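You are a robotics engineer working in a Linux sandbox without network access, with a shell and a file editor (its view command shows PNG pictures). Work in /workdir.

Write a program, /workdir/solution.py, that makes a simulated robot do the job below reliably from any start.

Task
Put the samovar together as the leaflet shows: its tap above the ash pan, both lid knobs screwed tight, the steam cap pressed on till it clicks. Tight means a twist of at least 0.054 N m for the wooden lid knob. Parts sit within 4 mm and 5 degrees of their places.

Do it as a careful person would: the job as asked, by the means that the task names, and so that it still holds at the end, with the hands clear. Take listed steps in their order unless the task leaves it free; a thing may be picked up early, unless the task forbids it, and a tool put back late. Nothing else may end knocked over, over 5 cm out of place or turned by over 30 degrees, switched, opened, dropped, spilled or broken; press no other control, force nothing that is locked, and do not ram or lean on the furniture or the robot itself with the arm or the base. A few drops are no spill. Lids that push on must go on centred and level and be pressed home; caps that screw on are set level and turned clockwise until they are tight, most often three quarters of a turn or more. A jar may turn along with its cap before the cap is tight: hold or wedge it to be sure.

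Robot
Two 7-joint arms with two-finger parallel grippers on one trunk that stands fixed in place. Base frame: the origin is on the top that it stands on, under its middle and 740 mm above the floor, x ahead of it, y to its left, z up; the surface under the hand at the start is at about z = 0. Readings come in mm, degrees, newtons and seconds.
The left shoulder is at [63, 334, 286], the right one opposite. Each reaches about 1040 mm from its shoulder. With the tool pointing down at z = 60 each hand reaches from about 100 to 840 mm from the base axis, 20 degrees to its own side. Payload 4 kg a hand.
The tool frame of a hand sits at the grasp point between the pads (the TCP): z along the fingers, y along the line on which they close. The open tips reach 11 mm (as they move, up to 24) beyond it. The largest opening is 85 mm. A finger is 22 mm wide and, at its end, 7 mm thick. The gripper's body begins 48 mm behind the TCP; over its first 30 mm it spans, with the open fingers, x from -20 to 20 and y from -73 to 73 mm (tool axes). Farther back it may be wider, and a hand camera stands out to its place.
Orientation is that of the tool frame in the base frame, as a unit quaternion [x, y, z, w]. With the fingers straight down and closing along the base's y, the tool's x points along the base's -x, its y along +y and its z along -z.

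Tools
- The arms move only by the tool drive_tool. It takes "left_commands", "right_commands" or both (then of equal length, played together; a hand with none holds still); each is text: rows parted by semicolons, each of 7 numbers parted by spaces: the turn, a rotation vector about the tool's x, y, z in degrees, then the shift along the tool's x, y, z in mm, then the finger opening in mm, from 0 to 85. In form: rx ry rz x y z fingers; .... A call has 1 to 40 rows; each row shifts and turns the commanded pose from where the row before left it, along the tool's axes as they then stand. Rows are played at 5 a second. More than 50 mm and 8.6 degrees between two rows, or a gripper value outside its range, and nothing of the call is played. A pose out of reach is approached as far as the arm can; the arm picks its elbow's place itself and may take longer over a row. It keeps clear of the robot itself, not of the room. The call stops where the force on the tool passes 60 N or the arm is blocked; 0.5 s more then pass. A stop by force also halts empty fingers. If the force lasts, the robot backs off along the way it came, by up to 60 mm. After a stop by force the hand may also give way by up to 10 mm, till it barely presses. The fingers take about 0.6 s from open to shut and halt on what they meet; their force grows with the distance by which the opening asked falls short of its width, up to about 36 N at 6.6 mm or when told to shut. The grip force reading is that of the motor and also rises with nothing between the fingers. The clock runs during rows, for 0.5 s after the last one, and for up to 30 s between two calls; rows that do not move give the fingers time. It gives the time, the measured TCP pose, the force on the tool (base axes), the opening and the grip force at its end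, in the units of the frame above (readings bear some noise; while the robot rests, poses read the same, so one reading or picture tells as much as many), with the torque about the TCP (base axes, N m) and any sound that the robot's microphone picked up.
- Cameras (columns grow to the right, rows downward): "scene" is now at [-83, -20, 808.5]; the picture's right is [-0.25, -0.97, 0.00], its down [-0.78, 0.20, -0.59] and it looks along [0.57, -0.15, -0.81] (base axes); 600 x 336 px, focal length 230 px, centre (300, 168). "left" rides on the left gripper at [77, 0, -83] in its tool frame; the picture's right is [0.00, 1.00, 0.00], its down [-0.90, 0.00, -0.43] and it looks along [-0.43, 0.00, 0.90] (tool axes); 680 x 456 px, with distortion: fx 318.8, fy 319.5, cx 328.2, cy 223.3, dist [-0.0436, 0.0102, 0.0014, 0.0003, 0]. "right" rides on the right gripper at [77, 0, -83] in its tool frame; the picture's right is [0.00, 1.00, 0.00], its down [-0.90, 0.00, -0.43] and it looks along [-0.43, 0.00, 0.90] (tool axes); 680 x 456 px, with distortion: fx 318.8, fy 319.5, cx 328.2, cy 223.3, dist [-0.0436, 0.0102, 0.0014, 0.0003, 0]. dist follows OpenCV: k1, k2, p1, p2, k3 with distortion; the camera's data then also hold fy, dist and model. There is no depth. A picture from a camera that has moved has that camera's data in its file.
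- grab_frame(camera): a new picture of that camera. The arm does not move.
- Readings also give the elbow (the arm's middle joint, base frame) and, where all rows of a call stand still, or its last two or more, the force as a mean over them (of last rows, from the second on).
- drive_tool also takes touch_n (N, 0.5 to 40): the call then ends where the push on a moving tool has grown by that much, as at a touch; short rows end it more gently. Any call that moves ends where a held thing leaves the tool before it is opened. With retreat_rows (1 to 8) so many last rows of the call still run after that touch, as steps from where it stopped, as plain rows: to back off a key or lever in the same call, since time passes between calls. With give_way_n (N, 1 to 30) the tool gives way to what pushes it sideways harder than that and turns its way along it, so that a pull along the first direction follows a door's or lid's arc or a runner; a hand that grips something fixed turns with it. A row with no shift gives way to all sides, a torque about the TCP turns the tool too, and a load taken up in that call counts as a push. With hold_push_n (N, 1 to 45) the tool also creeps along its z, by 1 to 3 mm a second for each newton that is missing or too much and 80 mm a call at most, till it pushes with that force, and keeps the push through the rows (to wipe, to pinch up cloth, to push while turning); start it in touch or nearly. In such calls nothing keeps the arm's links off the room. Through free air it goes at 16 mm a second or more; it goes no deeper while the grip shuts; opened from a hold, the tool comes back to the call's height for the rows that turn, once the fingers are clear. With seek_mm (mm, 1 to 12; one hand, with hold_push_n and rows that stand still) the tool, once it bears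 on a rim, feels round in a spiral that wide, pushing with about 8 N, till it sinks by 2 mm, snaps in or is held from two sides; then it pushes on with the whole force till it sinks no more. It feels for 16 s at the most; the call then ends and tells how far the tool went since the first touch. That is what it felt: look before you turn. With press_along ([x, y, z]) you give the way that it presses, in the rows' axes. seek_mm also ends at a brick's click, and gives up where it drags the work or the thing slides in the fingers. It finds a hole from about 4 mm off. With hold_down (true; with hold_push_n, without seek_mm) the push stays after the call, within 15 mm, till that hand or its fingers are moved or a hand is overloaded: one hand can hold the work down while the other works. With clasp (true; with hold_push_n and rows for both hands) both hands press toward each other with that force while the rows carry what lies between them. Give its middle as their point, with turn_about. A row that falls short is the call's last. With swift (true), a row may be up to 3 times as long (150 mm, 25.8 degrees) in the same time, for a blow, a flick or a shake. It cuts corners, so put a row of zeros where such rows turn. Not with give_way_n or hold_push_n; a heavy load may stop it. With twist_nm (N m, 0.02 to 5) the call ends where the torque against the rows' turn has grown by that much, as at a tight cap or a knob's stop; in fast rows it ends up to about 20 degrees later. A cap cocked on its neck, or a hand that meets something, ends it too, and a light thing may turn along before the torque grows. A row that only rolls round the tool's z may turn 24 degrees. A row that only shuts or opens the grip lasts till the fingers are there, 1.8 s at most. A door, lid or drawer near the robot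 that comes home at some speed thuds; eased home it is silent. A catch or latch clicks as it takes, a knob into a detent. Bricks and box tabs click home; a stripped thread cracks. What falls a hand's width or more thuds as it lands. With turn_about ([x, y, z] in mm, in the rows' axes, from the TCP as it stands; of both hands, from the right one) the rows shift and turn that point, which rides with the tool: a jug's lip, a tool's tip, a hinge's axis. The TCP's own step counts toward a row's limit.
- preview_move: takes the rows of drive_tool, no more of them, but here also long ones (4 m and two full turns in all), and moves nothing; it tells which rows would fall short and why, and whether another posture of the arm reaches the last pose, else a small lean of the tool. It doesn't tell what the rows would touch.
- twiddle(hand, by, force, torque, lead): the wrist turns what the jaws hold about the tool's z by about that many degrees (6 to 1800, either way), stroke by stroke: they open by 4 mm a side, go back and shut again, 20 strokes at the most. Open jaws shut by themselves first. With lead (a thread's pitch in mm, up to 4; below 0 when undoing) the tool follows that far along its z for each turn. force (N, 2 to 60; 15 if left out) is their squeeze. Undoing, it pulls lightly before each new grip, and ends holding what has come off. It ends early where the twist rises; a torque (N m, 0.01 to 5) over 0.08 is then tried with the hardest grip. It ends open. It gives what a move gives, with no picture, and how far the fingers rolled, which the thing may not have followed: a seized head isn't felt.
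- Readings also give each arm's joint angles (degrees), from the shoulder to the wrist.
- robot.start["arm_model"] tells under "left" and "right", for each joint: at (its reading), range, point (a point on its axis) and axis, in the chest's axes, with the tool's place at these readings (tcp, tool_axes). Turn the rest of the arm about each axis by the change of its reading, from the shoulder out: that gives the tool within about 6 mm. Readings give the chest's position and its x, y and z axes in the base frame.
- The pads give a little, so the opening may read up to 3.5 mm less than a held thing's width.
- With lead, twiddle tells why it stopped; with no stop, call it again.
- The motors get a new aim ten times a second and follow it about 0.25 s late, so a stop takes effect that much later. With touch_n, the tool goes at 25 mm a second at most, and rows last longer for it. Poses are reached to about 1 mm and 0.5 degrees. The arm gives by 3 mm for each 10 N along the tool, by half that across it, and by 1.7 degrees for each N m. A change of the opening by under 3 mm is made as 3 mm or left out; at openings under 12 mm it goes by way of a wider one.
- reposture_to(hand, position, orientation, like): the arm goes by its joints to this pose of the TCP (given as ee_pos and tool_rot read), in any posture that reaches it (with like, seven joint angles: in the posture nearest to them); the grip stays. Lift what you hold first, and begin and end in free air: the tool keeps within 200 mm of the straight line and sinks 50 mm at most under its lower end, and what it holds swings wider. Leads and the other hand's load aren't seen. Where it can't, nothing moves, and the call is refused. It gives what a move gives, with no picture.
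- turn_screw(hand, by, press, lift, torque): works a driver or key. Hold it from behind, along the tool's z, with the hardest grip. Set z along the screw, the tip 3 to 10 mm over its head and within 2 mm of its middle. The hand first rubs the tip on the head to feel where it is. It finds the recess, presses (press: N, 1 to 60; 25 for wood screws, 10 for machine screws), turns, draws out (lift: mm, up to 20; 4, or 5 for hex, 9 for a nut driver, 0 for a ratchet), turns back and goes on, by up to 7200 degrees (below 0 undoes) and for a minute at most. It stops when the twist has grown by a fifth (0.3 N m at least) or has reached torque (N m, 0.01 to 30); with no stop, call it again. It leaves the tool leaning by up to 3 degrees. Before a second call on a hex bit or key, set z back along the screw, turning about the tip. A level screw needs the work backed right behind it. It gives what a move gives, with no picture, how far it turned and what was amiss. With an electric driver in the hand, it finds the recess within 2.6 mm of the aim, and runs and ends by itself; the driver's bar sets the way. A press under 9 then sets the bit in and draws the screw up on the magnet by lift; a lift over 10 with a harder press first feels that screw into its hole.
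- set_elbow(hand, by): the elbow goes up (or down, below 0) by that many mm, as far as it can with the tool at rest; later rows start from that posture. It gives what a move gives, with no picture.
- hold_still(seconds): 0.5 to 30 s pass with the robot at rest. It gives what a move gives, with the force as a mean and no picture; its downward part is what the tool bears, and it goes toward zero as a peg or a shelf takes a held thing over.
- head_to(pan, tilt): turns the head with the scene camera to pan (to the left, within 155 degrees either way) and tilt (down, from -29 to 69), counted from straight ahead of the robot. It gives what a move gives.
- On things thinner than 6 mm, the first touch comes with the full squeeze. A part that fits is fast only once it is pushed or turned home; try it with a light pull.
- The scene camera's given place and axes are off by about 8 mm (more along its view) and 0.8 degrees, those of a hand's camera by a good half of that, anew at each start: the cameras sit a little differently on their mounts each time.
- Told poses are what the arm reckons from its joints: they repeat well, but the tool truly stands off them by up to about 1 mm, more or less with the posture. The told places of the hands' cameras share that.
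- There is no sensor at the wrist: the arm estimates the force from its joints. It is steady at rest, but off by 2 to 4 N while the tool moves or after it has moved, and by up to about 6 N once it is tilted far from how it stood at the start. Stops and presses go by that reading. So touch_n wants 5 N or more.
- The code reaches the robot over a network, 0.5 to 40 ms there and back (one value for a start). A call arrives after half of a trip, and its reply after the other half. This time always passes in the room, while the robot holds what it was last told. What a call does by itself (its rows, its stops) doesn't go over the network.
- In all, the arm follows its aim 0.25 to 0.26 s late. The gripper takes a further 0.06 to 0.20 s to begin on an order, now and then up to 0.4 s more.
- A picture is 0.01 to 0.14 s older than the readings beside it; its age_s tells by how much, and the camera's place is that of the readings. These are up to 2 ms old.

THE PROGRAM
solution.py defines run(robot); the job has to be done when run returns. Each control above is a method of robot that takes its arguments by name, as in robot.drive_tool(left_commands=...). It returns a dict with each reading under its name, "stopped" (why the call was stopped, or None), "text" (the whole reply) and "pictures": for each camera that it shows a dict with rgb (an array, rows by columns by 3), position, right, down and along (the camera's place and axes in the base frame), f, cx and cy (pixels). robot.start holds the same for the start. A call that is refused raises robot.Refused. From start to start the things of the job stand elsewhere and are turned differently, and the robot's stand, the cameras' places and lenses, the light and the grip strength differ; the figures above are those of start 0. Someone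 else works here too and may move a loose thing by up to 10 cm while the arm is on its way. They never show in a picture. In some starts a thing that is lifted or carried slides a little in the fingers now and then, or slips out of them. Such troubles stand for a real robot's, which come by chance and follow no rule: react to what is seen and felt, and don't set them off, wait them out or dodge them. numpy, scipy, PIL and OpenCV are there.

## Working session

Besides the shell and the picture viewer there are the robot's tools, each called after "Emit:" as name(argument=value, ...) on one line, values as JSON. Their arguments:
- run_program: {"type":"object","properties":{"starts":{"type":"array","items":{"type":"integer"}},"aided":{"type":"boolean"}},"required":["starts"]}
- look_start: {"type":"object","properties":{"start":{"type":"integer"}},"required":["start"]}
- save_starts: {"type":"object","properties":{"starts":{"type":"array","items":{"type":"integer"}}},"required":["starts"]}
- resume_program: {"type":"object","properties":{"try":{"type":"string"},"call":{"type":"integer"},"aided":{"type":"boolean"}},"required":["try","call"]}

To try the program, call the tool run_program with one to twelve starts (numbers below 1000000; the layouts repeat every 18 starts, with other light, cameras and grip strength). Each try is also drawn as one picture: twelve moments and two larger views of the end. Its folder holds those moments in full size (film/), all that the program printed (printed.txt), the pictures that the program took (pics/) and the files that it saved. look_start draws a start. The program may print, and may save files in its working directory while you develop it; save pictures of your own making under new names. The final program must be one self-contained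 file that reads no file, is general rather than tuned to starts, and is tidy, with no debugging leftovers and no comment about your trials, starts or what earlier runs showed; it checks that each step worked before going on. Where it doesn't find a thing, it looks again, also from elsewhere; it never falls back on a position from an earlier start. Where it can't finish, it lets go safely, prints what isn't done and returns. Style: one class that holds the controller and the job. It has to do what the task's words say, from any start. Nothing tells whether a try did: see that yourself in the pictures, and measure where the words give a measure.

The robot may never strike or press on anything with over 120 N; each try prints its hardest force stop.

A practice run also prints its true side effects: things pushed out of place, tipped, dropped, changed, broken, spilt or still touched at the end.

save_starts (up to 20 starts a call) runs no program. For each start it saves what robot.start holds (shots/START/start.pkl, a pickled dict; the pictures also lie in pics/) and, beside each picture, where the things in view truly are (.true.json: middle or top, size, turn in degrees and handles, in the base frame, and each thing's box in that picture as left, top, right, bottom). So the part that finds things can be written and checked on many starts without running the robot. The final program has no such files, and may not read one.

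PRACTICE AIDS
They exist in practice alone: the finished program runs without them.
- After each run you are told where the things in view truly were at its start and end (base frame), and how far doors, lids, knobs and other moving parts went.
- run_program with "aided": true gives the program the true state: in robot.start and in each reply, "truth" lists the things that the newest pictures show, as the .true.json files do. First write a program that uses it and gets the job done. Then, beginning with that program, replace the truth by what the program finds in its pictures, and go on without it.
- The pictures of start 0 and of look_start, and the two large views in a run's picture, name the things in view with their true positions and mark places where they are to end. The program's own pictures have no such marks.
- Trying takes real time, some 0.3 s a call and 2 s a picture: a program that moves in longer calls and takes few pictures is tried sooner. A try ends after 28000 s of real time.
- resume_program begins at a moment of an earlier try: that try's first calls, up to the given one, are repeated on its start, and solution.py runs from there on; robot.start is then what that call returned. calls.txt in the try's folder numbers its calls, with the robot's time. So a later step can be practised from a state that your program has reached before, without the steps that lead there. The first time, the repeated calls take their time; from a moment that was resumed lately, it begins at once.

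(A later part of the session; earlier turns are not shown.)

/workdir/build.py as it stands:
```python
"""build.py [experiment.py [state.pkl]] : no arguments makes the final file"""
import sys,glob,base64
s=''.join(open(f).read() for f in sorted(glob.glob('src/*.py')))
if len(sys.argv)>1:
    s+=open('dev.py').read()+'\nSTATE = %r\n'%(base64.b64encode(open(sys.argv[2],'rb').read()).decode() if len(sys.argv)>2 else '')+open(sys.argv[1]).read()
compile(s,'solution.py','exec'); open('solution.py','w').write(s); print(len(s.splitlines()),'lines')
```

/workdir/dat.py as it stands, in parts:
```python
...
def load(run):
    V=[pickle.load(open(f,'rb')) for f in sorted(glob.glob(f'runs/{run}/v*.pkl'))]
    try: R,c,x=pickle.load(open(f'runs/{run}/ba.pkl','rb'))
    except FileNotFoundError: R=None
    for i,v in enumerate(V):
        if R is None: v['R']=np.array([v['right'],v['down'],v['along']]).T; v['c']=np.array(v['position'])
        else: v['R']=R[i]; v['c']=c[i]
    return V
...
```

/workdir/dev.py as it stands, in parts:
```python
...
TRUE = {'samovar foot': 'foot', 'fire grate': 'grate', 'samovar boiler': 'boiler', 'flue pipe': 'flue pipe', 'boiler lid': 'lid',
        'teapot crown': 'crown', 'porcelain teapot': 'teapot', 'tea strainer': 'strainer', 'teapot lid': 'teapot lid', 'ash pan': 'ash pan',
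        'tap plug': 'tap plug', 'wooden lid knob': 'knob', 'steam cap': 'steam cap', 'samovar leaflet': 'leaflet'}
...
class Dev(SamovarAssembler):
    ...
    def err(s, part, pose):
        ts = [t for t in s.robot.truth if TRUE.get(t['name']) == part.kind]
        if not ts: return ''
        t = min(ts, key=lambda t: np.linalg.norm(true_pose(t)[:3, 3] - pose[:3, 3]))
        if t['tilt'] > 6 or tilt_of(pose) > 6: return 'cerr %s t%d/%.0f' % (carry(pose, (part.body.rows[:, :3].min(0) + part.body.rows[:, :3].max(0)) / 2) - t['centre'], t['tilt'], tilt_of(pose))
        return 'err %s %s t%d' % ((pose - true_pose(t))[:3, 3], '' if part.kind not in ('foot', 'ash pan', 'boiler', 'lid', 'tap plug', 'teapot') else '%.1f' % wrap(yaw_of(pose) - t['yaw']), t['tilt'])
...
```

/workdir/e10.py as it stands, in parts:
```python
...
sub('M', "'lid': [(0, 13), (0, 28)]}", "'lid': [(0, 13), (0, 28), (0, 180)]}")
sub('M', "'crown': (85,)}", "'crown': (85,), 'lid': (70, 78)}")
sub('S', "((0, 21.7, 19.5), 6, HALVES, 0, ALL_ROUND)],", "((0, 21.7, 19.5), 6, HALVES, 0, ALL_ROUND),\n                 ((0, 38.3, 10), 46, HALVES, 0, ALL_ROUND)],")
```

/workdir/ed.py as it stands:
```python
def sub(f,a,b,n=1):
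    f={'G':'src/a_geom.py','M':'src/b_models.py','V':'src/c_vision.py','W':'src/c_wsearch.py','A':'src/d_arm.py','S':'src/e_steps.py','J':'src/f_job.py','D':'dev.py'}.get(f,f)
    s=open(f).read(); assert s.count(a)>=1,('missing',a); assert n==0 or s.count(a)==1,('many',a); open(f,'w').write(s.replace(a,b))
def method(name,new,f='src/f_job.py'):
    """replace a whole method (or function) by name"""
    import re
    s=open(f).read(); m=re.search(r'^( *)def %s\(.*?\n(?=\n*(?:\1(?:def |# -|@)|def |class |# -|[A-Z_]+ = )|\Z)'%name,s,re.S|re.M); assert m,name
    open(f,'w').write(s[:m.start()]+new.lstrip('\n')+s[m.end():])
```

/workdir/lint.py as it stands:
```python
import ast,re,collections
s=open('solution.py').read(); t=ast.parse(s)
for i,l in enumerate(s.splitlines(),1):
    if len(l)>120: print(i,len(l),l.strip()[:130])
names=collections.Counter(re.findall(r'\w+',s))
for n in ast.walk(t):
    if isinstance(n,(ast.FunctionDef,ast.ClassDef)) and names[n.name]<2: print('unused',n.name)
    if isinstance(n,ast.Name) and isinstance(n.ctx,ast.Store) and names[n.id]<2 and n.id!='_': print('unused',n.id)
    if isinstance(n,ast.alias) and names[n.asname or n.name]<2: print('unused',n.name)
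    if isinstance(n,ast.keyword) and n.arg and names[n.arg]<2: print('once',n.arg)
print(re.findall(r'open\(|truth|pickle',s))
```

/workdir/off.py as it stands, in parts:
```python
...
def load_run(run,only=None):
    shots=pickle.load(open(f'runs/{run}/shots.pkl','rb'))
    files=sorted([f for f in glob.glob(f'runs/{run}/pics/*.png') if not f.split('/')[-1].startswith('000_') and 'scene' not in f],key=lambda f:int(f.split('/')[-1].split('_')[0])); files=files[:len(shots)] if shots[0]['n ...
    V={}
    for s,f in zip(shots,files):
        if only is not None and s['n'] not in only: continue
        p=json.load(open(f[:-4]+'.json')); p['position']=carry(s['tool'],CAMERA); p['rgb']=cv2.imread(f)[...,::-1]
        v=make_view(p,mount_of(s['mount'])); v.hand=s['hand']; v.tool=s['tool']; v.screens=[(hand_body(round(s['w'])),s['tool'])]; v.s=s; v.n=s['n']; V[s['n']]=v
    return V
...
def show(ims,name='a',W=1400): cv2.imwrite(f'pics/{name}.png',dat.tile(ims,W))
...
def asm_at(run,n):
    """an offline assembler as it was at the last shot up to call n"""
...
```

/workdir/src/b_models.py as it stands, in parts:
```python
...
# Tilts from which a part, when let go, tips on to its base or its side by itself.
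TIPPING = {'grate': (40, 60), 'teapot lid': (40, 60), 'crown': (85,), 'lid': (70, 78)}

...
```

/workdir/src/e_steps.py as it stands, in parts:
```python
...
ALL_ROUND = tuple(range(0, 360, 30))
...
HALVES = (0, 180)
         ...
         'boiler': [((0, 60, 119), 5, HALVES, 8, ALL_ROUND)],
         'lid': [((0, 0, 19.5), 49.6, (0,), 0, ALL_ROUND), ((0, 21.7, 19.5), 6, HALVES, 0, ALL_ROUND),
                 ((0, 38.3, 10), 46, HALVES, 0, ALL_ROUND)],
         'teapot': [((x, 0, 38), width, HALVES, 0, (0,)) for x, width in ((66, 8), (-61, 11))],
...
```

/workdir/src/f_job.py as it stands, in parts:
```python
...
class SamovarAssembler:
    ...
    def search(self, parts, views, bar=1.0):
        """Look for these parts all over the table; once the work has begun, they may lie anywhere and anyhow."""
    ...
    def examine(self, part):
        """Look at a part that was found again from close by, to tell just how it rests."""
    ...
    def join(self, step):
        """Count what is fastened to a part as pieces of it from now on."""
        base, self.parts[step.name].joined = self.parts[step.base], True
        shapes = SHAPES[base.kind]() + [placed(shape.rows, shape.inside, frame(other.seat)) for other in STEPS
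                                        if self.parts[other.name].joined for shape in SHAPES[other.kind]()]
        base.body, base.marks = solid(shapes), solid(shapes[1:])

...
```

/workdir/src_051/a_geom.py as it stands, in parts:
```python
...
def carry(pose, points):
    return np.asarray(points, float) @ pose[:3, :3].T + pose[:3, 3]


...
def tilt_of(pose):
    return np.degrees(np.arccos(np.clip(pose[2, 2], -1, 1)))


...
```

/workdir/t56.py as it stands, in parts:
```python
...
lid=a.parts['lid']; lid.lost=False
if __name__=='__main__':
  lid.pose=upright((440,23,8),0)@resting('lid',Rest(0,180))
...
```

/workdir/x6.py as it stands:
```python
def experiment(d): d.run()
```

Emit:
resume_program(try="051_start369", call=213, aided=true)

```text
start 369: the program ran to its end; ended at 968 s after 311 calls; force stops 0; side effects: none; picture: runs/053_start369/film.png
truly, at the start (base frame, mm): samovar foot middle [464.0, -176.0, 42.0], turned 68.0 degrees; fire grate middle [612.0, -452.0, 22.0], turned 92.0 degrees; samovar boiler middle [451.0, -432.0, 71.0], turned 92.0 degrees; flue pipe middle [396.0, -571.0, 83.0], turned 92.0 degrees; boiler lid middle [440.0, 23.0, 19.0], turned 92.0 degrees; teapot crown middle [571.0, 3.0, 29.0], turned 92.0 degrees; porcelain teapot middle [510.0, 181.0, 41.0], turned -178.0 degrees; tea strainer middle [635.0, 165.0, 29.0], turned 92.0 degrees; teapot lid middle [389.0, 176.0, 23.0], turned 92.0 degrees; ash pan middle [608.0, -347.0, 21.0], turned 92.0 degrees; tap plug middle [493.0, -571.0, 35.0], turned 92.0 degrees; wooden lid knob middle [647.0, -19.0, 21.0], turned 92.0 degrees; wooden lid knob middle [645.0, 35.0, 21.0], turned 92.0 degrees; steam cap middle [643.0, 90.0, 17.0], turned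 92.0 degrees; boiler board middle [504.0, -455.0, 11.0], turned 92.0 degrees; samovar leaflet middle [199.0, 64.0, 133.0], turned 93.0 degrees
truly, at the end (base frame, mm): samovar foot middle [464.0, -176.0, 42.0], turned 68.0 degrees; samovar boiler middle [489.0, -185.0, 135.0], turned 69.0 degrees; flue pipe middle [463.0, -175.0, 167.0], turned 156.0 degrees; boiler lid middle [446.0, 20.0, 19.0], turned -127.0 degrees; teapot crown middle [571.0, 3.0, 29.0], turned 92.0 degrees; porcelain teapot middle [510.0, 180.0, 41.0], turned -178.0 degrees; tea strainer middle [635.0, 165.0, 29.0], turned 92.0 degrees; teapot lid middle [389.0, 176.0, 23.0], turned 92.0 degrees; wooden lid knob middle [647.0, -19.0, 21.0], turned 92.0 degrees; teapot board middle [518.0, 101.0, 4.0], turned 92.0 degrees; samovar leaflet middle [199.0, 64.0, 133.0], turned 93.0 degrees; teal t-shirt middle [184.0, -661.0, 31.0], its own corners (two of the hem, then the upper outer ends) [[150.0, -633.0, 2.0], [208.0, -644.0, 1.0], [270.0, -629.0, 1.0], [136.0, -698.0, 1.0]], the middle of its top edge [241.0, -676.0, 22.0], 20% lying open; boiler board middle [504.0, -455.0, 11.0], turned 92.0 degrees
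9/180
378 SETBACK lid the grip is not as it should be
380 PLAN lid t676 right gc 5.510407430913269 turn 0 spin 0 cost 28.5
383 reach_for lid 0.69/313 [ 2.2 -1.8 -0.1] y55.6 t180.0 cerr [-1.   1.  -0.7] t179/180
388 SETBACK lid the grip is not as it should be
401 examine lid was 180 now 180 0.63/801 tilt 180 floor 8.0  cerr [ 0.6 -0.2 -0.5] t180/180
401 PLAN lid t716 left gc 5.51040764008566 turn 0 spin 0 cost 26.9
404 reach_for lid 0.47/396 [ 1.2  0.1 -0.1] y98.1 t180.0 cerr [ 1.8 -0.1 -0.6] t180/180
409 SETBACK lid the grip is not as it should be
411 PLAN lid t738 left gc 5.5104078400773036 turn 0 spin 0 cost 28.9
414 reach_for lid 0.46/403 [ 1.1 -3.5 -0. ] y70.0 t180.0 cerr [ 1.9  0.4 -0.6] t179/180
418  grip w41.6 F 39.6 0.37 [1.3 0.5 1.4] cerr [ 0.8  4.3 -0.4] t179/180
420 EVENT reposture_to [] stopped (left hand): the held thing left the tool; the commanded pose  []
421 SETBACK lid it slipped out of the fingers
432 search 4 t772 missing [] [('lid', [463.0, 1.0, 8.0])]
439 examine lid was 0 now 180 0.62/815 tilt 180 floor 8.0  cerr [ 0.9  0.1 -0.5] t180/180
439 PLAN lid t787 left gc 2.0000000000000013 turn 0 spin 0 cost 12.7
443 reach_for lid 0.61/426 [-1.1  0.4  0.3] y101.3 t180.0 cerr [-0.2  0.5 -0.2] t180/180
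447  grip w43.2 F 40.5 0.42 [-0.6 -0.6  0.2] cerr [ 0.4  1.3 -0.4] t180/180
449 SETBACK lid it slipped out of the fingers
459 search 4 t826 missing [] [('lid', [463.0, 2.0, 8.0])]
466 examine lid was 0 now 180 0.61/824 tilt 180 floor 8.0  cerr [ 1.2  0.4 -0.5] t180/180
466 PLAN lid t841 left gc 2.000000000000002 turn 0 spin 0 cost 12.7
471 reach_for lid 0.62/417 [0.3 0.  0.2] y-18.4 t180.0 cerr [ 1.5  0.4 -0.3] t180/180
475  grip w42.5 F 40.9 0.39 [0.3 0.4 0.6] cerr [-0.4  1.2 -0.4] t180/180
480  load lid 0.42/0.39/365 w42.5 [-0.   0.1 -0.4] [-0.2 -0.2  0.1]  cerr [ 2.4  0.3 -0.6] t179/180  lag [-0.1  0.1  0.1]
486  down lid tilt 180 cerr [ 1.3  0.4 -0.5] t180/180
494 examine lid was 180 now 180 0.62/827 tilt 180 floor 8.0  cerr [ 0.6 -0.3 -0.5] t180/180
494 PLAN lid t901 left gc 5.510407640085656 turn 0 spin 0 cost 20.0
498 reach_for lid 0.59/328 [-0.8  0.2  0.1] y0.0 t180.0 cerr [-0.2 -0.  -0.4] t180/180
503 SETBACK lid the grip is not as it should be
513 examine lid was 180 now 180 0.63/810 tilt 180 floor 8.0  cerr [ 1.1  0.1 -0.5] t180/180
513 PLAN lid t942 left gc 5.510407640085651 turn 0 spin 0 cost 91.0
517 reach_for lid 0.63/327 [-0.1  0.3  0.1] y63.4 t180.0 cerr [ 1.   0.4 -0.4] t180/180
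522 SETBACK lid the grip is not as it should be
```

```bash
cd /workdir && cp final_051.py solution.py && grep -v "review\|GAUGE\|REVIEW\|inspect" runs/053_start369/lines.txt | cut -c1-140 | head -40; for n in 377 387 408 502 521; do grep -E "^($((n-2))|$((n-1))|$n) drive" runs/053_start369/log.txt | grep -o "^[0-9]* \|\(left\|right\)_width: [0-9.]*" | tr '\n' ' '; echo; done
```

```text
230 search 4 t350 missing [] [('lid', [362.0, -34.0, 21.0])]
239 examine lid was 180 now 180 0.68/857 tilt 172 floor -1.0  cerr [-0.3  0.2 -0.6] t172/172
239 PLAN lid t378 right gc 2.5347120721022063 turn 0 spin 0 cost 13.2
244 reach_for lid 0.63/414 [ 1.2 -0.1 -0.1] y1.1 t172.3 cerr [ 0.9  0.1 -0.7] t172/172
248  grip w42.5 F 40.6 0.48 [0.2 0.9 0.1] cerr [ 0.9  1.6 -1. ] t173/172
252  load lid 0.45/0.48/369 w42.5 [-0.   0.1 -0.4] [ 0.3 -0.2  0. ]  cerr [ 0.8 -0.1 -1.1] t179/180  lag [-0.5  0.5 -0.4]
258  down lid tilt 180 cerr [ 1.3  0.4 -0.5] t180/180
270 examine lid was 180 now 180 0.63/811 tilt 180 floor 8.0  cerr [ 1.2  0.2 -0.5] t180/180
270 PLAN lid t438 right gc 5.510407640085658 turn 0 spin 0 cost 28.2
276 reach_for lid 0.65/330 [-0.2  0.8 -0.1] y0.0 t180.0 cerr [ 1.   0.9 -0.6] t180/180
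281 SETBACK lid the grip is not as it should be
283 PLAN lid t471 right gc 5.510407605725053 turn 0 spin 0 cost 26.6
286 reach_for lid 0.48/329 [ 1.5 -1.5 -0. ] y18.4 t180.0 cerr [ 2.5  2.5 -0.6] t179/180
290  grip w41.6 F 40.7 0.57 [-0.1  0.6  0.1] cerr [ 0.7  3.2 -0.5] t179/180
292 EVENT reposture_to [] stopped (right hand): the held thing left the tool; the commanded pose []
293 SETBACK lid it slipped out of the fingers
305 search 4 t514 missing [] [('lid', [446.0, 18.0, 8.0])]
312 examine lid was 0 now 180 0.62/819 tilt 180 floor 8.0  cerr [ 1.4  0.1 -0.5] t180/180
312 PLAN lid t528 right gc 5.510407640085653 turn 0 spin 0 cost 37.4
319 reach_for lid 0.67/338 [-2.2  0.8 -0.1] y-99.5 t180.0 cerr [-0.8  0.9 -0.6] t180/180
324 SETBACK lid the grip is not as it should be
337 examine lid was 180 now 180 0.64/814 tilt 180 floor 8.0  cerr [ 0.7  0.3 -0.5] t180/180
337 PLAN lid t584 left gc 5.510407640085649 turn 0 spin 0 cost 31.7
341 reach_for lid 0.63/311 [-0.8  0.4  0.1] y36.9 t180.0 cerr [-0.1  0.7 -0.4] t180/180
346 SETBACK lid the grip is not as it should be
348 PLAN lid t610 left gc 5.473595213569106 turn 0 spin 0 cost 45.1
351 reach_for lid 0.65/303 [ 3.2 -2.8  0.1] y54.6 t180.0 cerr [ 0.1 -0.1 -0.3] t179/180
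356 SETBACK lid the grip is not as it should be
366 examine lid was 180 now 180 0.60/823 tilt 180 floor 8.0  cerr [ 1.3  0.1 -0.5] t179/180
366 PLAN lid t646 right gc 5.51040764008565 turn 0 spin 0 cost 30.4
373 reach_for lid 0.69/348 [-1.6  0.7 -0.1] y31.3 t180.0 cerr [-0.3  0.8 -0.6] t179/180
378 SETBACK lid the grip is not as it should be
380 PLAN lid t676 right gc 5.510407430913269 turn 0 spin 0 cost 28.5
383 reach_for lid 0.69/313 [ 2.2 -1.8 -0.1] y55.6 t180.0 cerr [-1.   1.  -0.7] t179/180
388 SETBACK lid the grip is not as it should be
401 examine lid was 180 now 180 0.63/801 tilt 180 floor 8.0  cerr [ 0.6 -0.2 -0.5] t180/180
401 PLAN lid t716 left gc 5.51040764008566 turn 0 spin 0 cost 26.9
404 reach_for lid 0.47/396 [ 1.2  0.1 -0.1] y98.1 t180.0 cerr [ 1.8 -0.1 -0.6] t180/180
409 SETBACK lid the grip is not as it should be
411 PLAN lid t738 left gc 5.5104078400773036 turn 0 spin 0 cost 28.9
375  376  
385  386  
406  407  
500  501  
519  520  
```

```bash
cd /workdir && python - <<'EOF'
import re
t=open('runs/053_start369/log.txt').read()
for m in re.finditer(r'(?ms)^(\d+) drive_tool \{\'(left|right)_commands\': \'0.000 0.000 0.000 0.000 0.000 0.000 0.000\'.*?(?=^\d+ \w+ )',t):
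    w=re.search(m[2]+r'_width\W+([\d.]+)',m[0]); print(m[1],w and w[1],end='; ')
EOF
cat > t57.py <<'EOF'
from off import *
V=load_run('053_start369',[276,280,290,323,345,418,447,502])
show([cv2.putText(cv2.resize(np.ascontiguousarray(v.rgb[::-1,::-1,::-1][20:356,130:570]),(345,263)),str(n),(2,14),0,.5,(0,0,255),2) for n,v in V.items()])
EOF
python t57.py
```

```text
247 42.5; 251 42.5; 279 40.9; 289 41.6; 322 41.2; 344 41.2; 354 41.2; 376 40.9; 386 41.2; 407 41.2; 417 41.6; 446 43.2; 474 42.5; 479 42.5; 501 41.2; 520 40.3; 
```

View /workdir/pics/a.png

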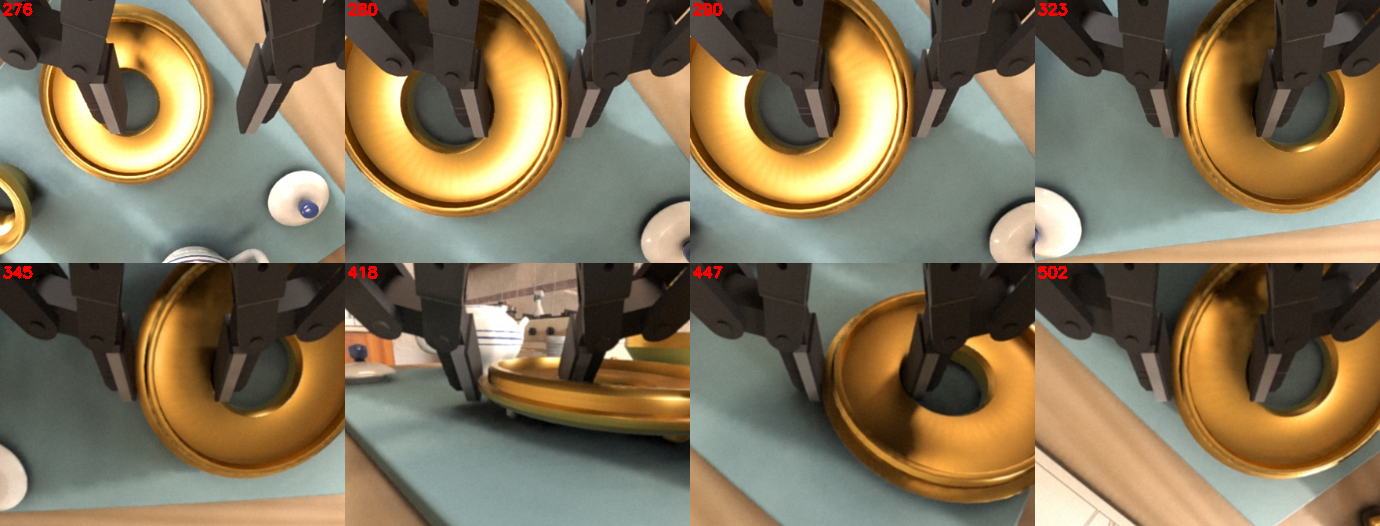

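```bash
cd /workdir && cat > e12.py <<'EOF'
from ed import *
sub('M', "'crown': (85,), 'lid': (70, 78)}", "'crown': (85,)}")
sub('S', "((0, 21.7, 19.5), 6, HALVES, 0, ALL_ROUND),\n                 ((0, 38.3, 10), 46, HALVES, 0, ALL_ROUND)],", "((0, 21.7, 19.5), 6, HALVES, 0, ALL_ROUND)],")
EOF
PYTHONPATH=. python e12.py; sed -n '/^def asm_at/,$p' off.py | tail -8; nproc
cat > t58.py <<'EOF'
import os; os.environ['OMP_NUM_THREADS']=os.environ['OPENBLAS_NUM_THREADS']='1'
from off import *
import multiprocessing as mp
def case(c):
    run,n,name,old=c
    try:
        shots=[s for s in pickle.load(open(f'runs/{run}/shots.pkl','rb')) if s['n']<=n][-2:]
        if not shots[-1]['truth'] or shots[-1]['poses'][name] is None: return None
        V=list(load_run(run,[s['n'] for s in shots]).values()); a=asm_at(run,n); p=a.parts[name]; p.pose=shots[-1]['poses'][name]; p.lost=False
        a.make_way_for=lambda h:None; a.look_from=lambda *x:V
        b=a.examine(p); ts=[t for s in shots for t in s['truth'] if TRUE.get(t['name'])==p.kind]
        if not ts: return None
        c=carry(b.pose,(p.body.rows[:,:3].min(0)+p.body.rows[:,:3].max(0))/2); t=min(ts,key=lambda t:np.linalg.norm(c-t['centre']))
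        return '%s %d %-10s new %.2f e%.1f t%d/%.0f | %s'%(run,n,name,b.score,np.linalg.norm(c-t['centre']),t['tilt'],tilt_of(b.pose),old)
    except Exception as e: return None
if __name__=='__main__':
    C=[]
    for f in sorted(glob.glob('runs/0[34]*/lines.txt')):
        for l in open(f):
            m=re.match(r'(\d+) examine (.*) was \d+ now \d+ (\S+) tilt (\d+).*?(c?err.*)',l)
            if m: C.append((f.split('/')[1],int(m[1]),m[2],m[3]+' '+re.sub(' +',' ',m[5])))
    C=[c for c in C if c[2]=='lid']+[c for c in C if c[2]!='lid'][::2][:34]; print(len(C))
    with mp.Pool(min(8,os.cpu_count())) as P: print('\n'.join(r for r in P.map(case,C,1) if r))
EOF
time timeout 400 python t58.py
```

```text
    a=SamovarAssembler(types.SimpleNamespace(start=st,Refused=KeyError)); a.leaflet=d['leaflet']; a.started=a.front_known=True
    for h,m in d['mounts'].items(): vars(a.mounts[h]).update(m)
    for k,p in d['parts'].items():
        vars(a.parts[k]).update(p); q=a.parts[k]; q.lost=s['poses'][k] is None; q.seated=k in s['seated']; q.joined=False
        if not q.lost: q.pose=s['poses'][k]
    for x in STEPS:
        if x.name in s['joined']: a.join(x)
    a.truth=s['truth']; return a
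2
33
049_start320 269 lid        new 0.72 e1.9 t7/8 | 0.72/570 cerr [ 0.6 -0.4 -1.8] t7/8
030_start230 104 grate      new 0.69 e1.0 t0/0 | 0.69/665 err [-0.7 -0.4 0. ] t0
030_start230 295 steam cap  new 0.83 e1.0 t90/90 | 0.84/39 cerr [-0.2 -0.4 0.9] t90/90
030_start230 436 teapot     new 0.62 e1.9 t0/0 | 0.62/699 err [ 0.6 -0. 1.9] 0.1 t0
030_start231 107 grate      new 0.52 e3.7 t12/6 | 0.33/223 cerr [ -3.7 0.7 -13.7] t12/144
030_start231 234 flue pipe  new 0.73 e0.6 t0/0 | 0.73/431 err [-0.4 0.4 0. ] t0
030_start232 380 right knob new 0.68 e0.8 t0/0 | 0.68/73 err [ 0.3 -0.7 0. ] t0
030_start232 595 strainer   new 0.56 e0.4 t78/78 | 0.56/280 cerr [ 0.1 -0.4 -0. ] t78/78
030_start233 305 left knob  new 0.73 e1.3 t90/90 | 0.76/41 cerr [0.2 1. 0.4] t90/90
030_start233 626 teapot lid new 0.80 e0.9 t0/0 | 0.80/203 err [0.6 0.6 0. ] t0
030_start234 408 right knob new 0.77 e0.6 t90/90 | 0.77/72 cerr [-0. 0.4 0.4] t90/90
030_start235 125 grate      new 0.76 e1.2 t0/0 | 0.76/666 err [-0.2 -1. 0. ] t0
030_start235 533 right knob new 0.80 e0.6 t90/90 | 0.80/98 cerr [ 0.2 -0.5 0.4] t90/90
030_start236 238 flue pipe  new 0.61 e0.5 t0/0 | 0.61/405 err [0.3 0.4 0. ] t0
030_start236 342 steam cap  new 0.81 e0.4 t0/0 | 0.81/69 err [-0.1 0.2 0. ] t0
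030_start236 434 crown      new 0.25 e10.9 t67/66 | 0.25/455 cerr [ 9.1 -6. 0.1] t67/66
030_start237 138 grate      new 0.64 e1.4 t0/0 | 0.64/664 err [-0. 1.3 0. ] t0
030_start237 513 right knob new 0.76 e0.6 t0/0 | 0.76/72 err [0.2 0.6 0. ] t0
030_start239 100 ash pan    new 0.69 e0.9 t0/0 | 0.69/418 err [-0.4 -0.5 0. ] 0.4 t0
030_start239 327 steam cap  new 0.82 e1.3 t90/90 | 0.82/74 cerr [ 0.1 -0.9 0.9] t90/90
030_start239 602 strainer   new 0.28 e2478.7 t78/83 | 0.26/247 cerr [-634. 2280.4 748. ] t78/78
030_start240 218 flue pipe  new 0.58 e1.2 t92/89 | 0.58/404 cerr [0.3 0.8 0.6] t92/88
030_start240 279 flue pipe  new 0.30 e16.3 t92/89 | 0.27/468 cerr [-3.1 -9.7 -0. ] t92/92
030_start240 448 left knob  new 0.72 e0.6 t0/0 | 0.72/73 err [-0.5 0.1 0. ] t0
030_start240 571 right knob new 0.45 e416.3 t0/57 | 0.45/92 cerr [ 12. -367.6 -195. ] t0/57
030_start241 349 left knob  new 0.62 e0.9 t0/0 | 0.62/76 err [-0.2 0.8 0. ] t0
030_start241 558 right knob new 0.36 e529.3 t0/57 | 0.30/34 cerr [-180.6 460.2 -197.6] t0/90
039_start243 74 ash pan    new 0.71 e1.9 t0/0 | 0.71/399 err [ 1.5 -0.1 0. ] -0.3 t0
049_start320 190 flue pipe  new 0.60 e0.4 t92/92 | 0.60/456 cerr [-0.3 -0.2 -0. ] t92/92
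049_start345 581 teapot     new 0.60 e1.6 t0/0 | 0.60/727 err [-0.1 -0.3 1.6] 0.7 t0
049_start348 349 right knob new 0.58 e0.2 t0/0 | 0.58/76 err [-0.1 0.1 0. ] t0
049_start350 194 tap plug   new 0.66 e1.1 t78/78 | 0.66/224 cerr [0.9 0.4 0.4] t78/78
049_start350 246 tap plug   new 0.66 e0.5 t78/78 | 0.66/223 cerr [ 0.3 -0.1 0.4] t78/78
real	0m36.057s
user	1m9.043s
sys	0m0.353s
```

```bash
cd /workdir && python build.py x6.py && python fake.py 0 quiet | tail -3; python build.py && python lint.py | tail -1 && awk 'length>120' solution.py | wc -l && cp solution.py final_054.py && rm -rf src_054 && cp -r src src_054; diff final_051.py final_054.py | cut -c1-130
```

```text
2342 lines
The samovar is assembled.
0 sim 878 {'drive': 357, 'roll': 82, 'reposture': 201, 'twiddle': 238} cpu 17
2205 lines
[]
0
324c324
<           'lid': [(0, 13), (0, 28)]}
---
>           'lid': [(0, 13), (0, 28), (0, 180)]}
918c918
<     step('tap plug', 'boiler', (0, -95, 28.7), 21.3, pinches((0, 0, 38), 27.8, 7, [90]), HALVES),
---
>     step('tap plug', 'boiler', (0, -95, 28.7), 21.3, pinches((0, 0, 38), 27.8, 7, [90]), HALVES, beyond=-1.5),
1375,1378c1375,1378
<         level = max(fits, key=lambda found: found.score)
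<         askew = fit([track(part.body, level.pose, ASKEW, frame(carry(level.pose, part.body.rough.mean(0))))],
<                     views, others, (3, 3, 2, 2, 1.5, 1.5, 1, 1, 0.8))
<         best = askew if askew.score > 1.08 * level.score else level
---
>         level = sorted(fits, key=lambda found: -found.score)[:3]
>         askew = [fit([track(part.body, found.pose, ASKEW, frame(carry(found.pose, part.body.rough.mean(0))))],
>                      views, others, (3, 3, 2, 2, 1.5, 1.5, 1, 1, 0.8)) for found in level]
>         best = max([level[0], *askew], key=lambda found: found.score * (1.08 if found is level[0] else 1))
```

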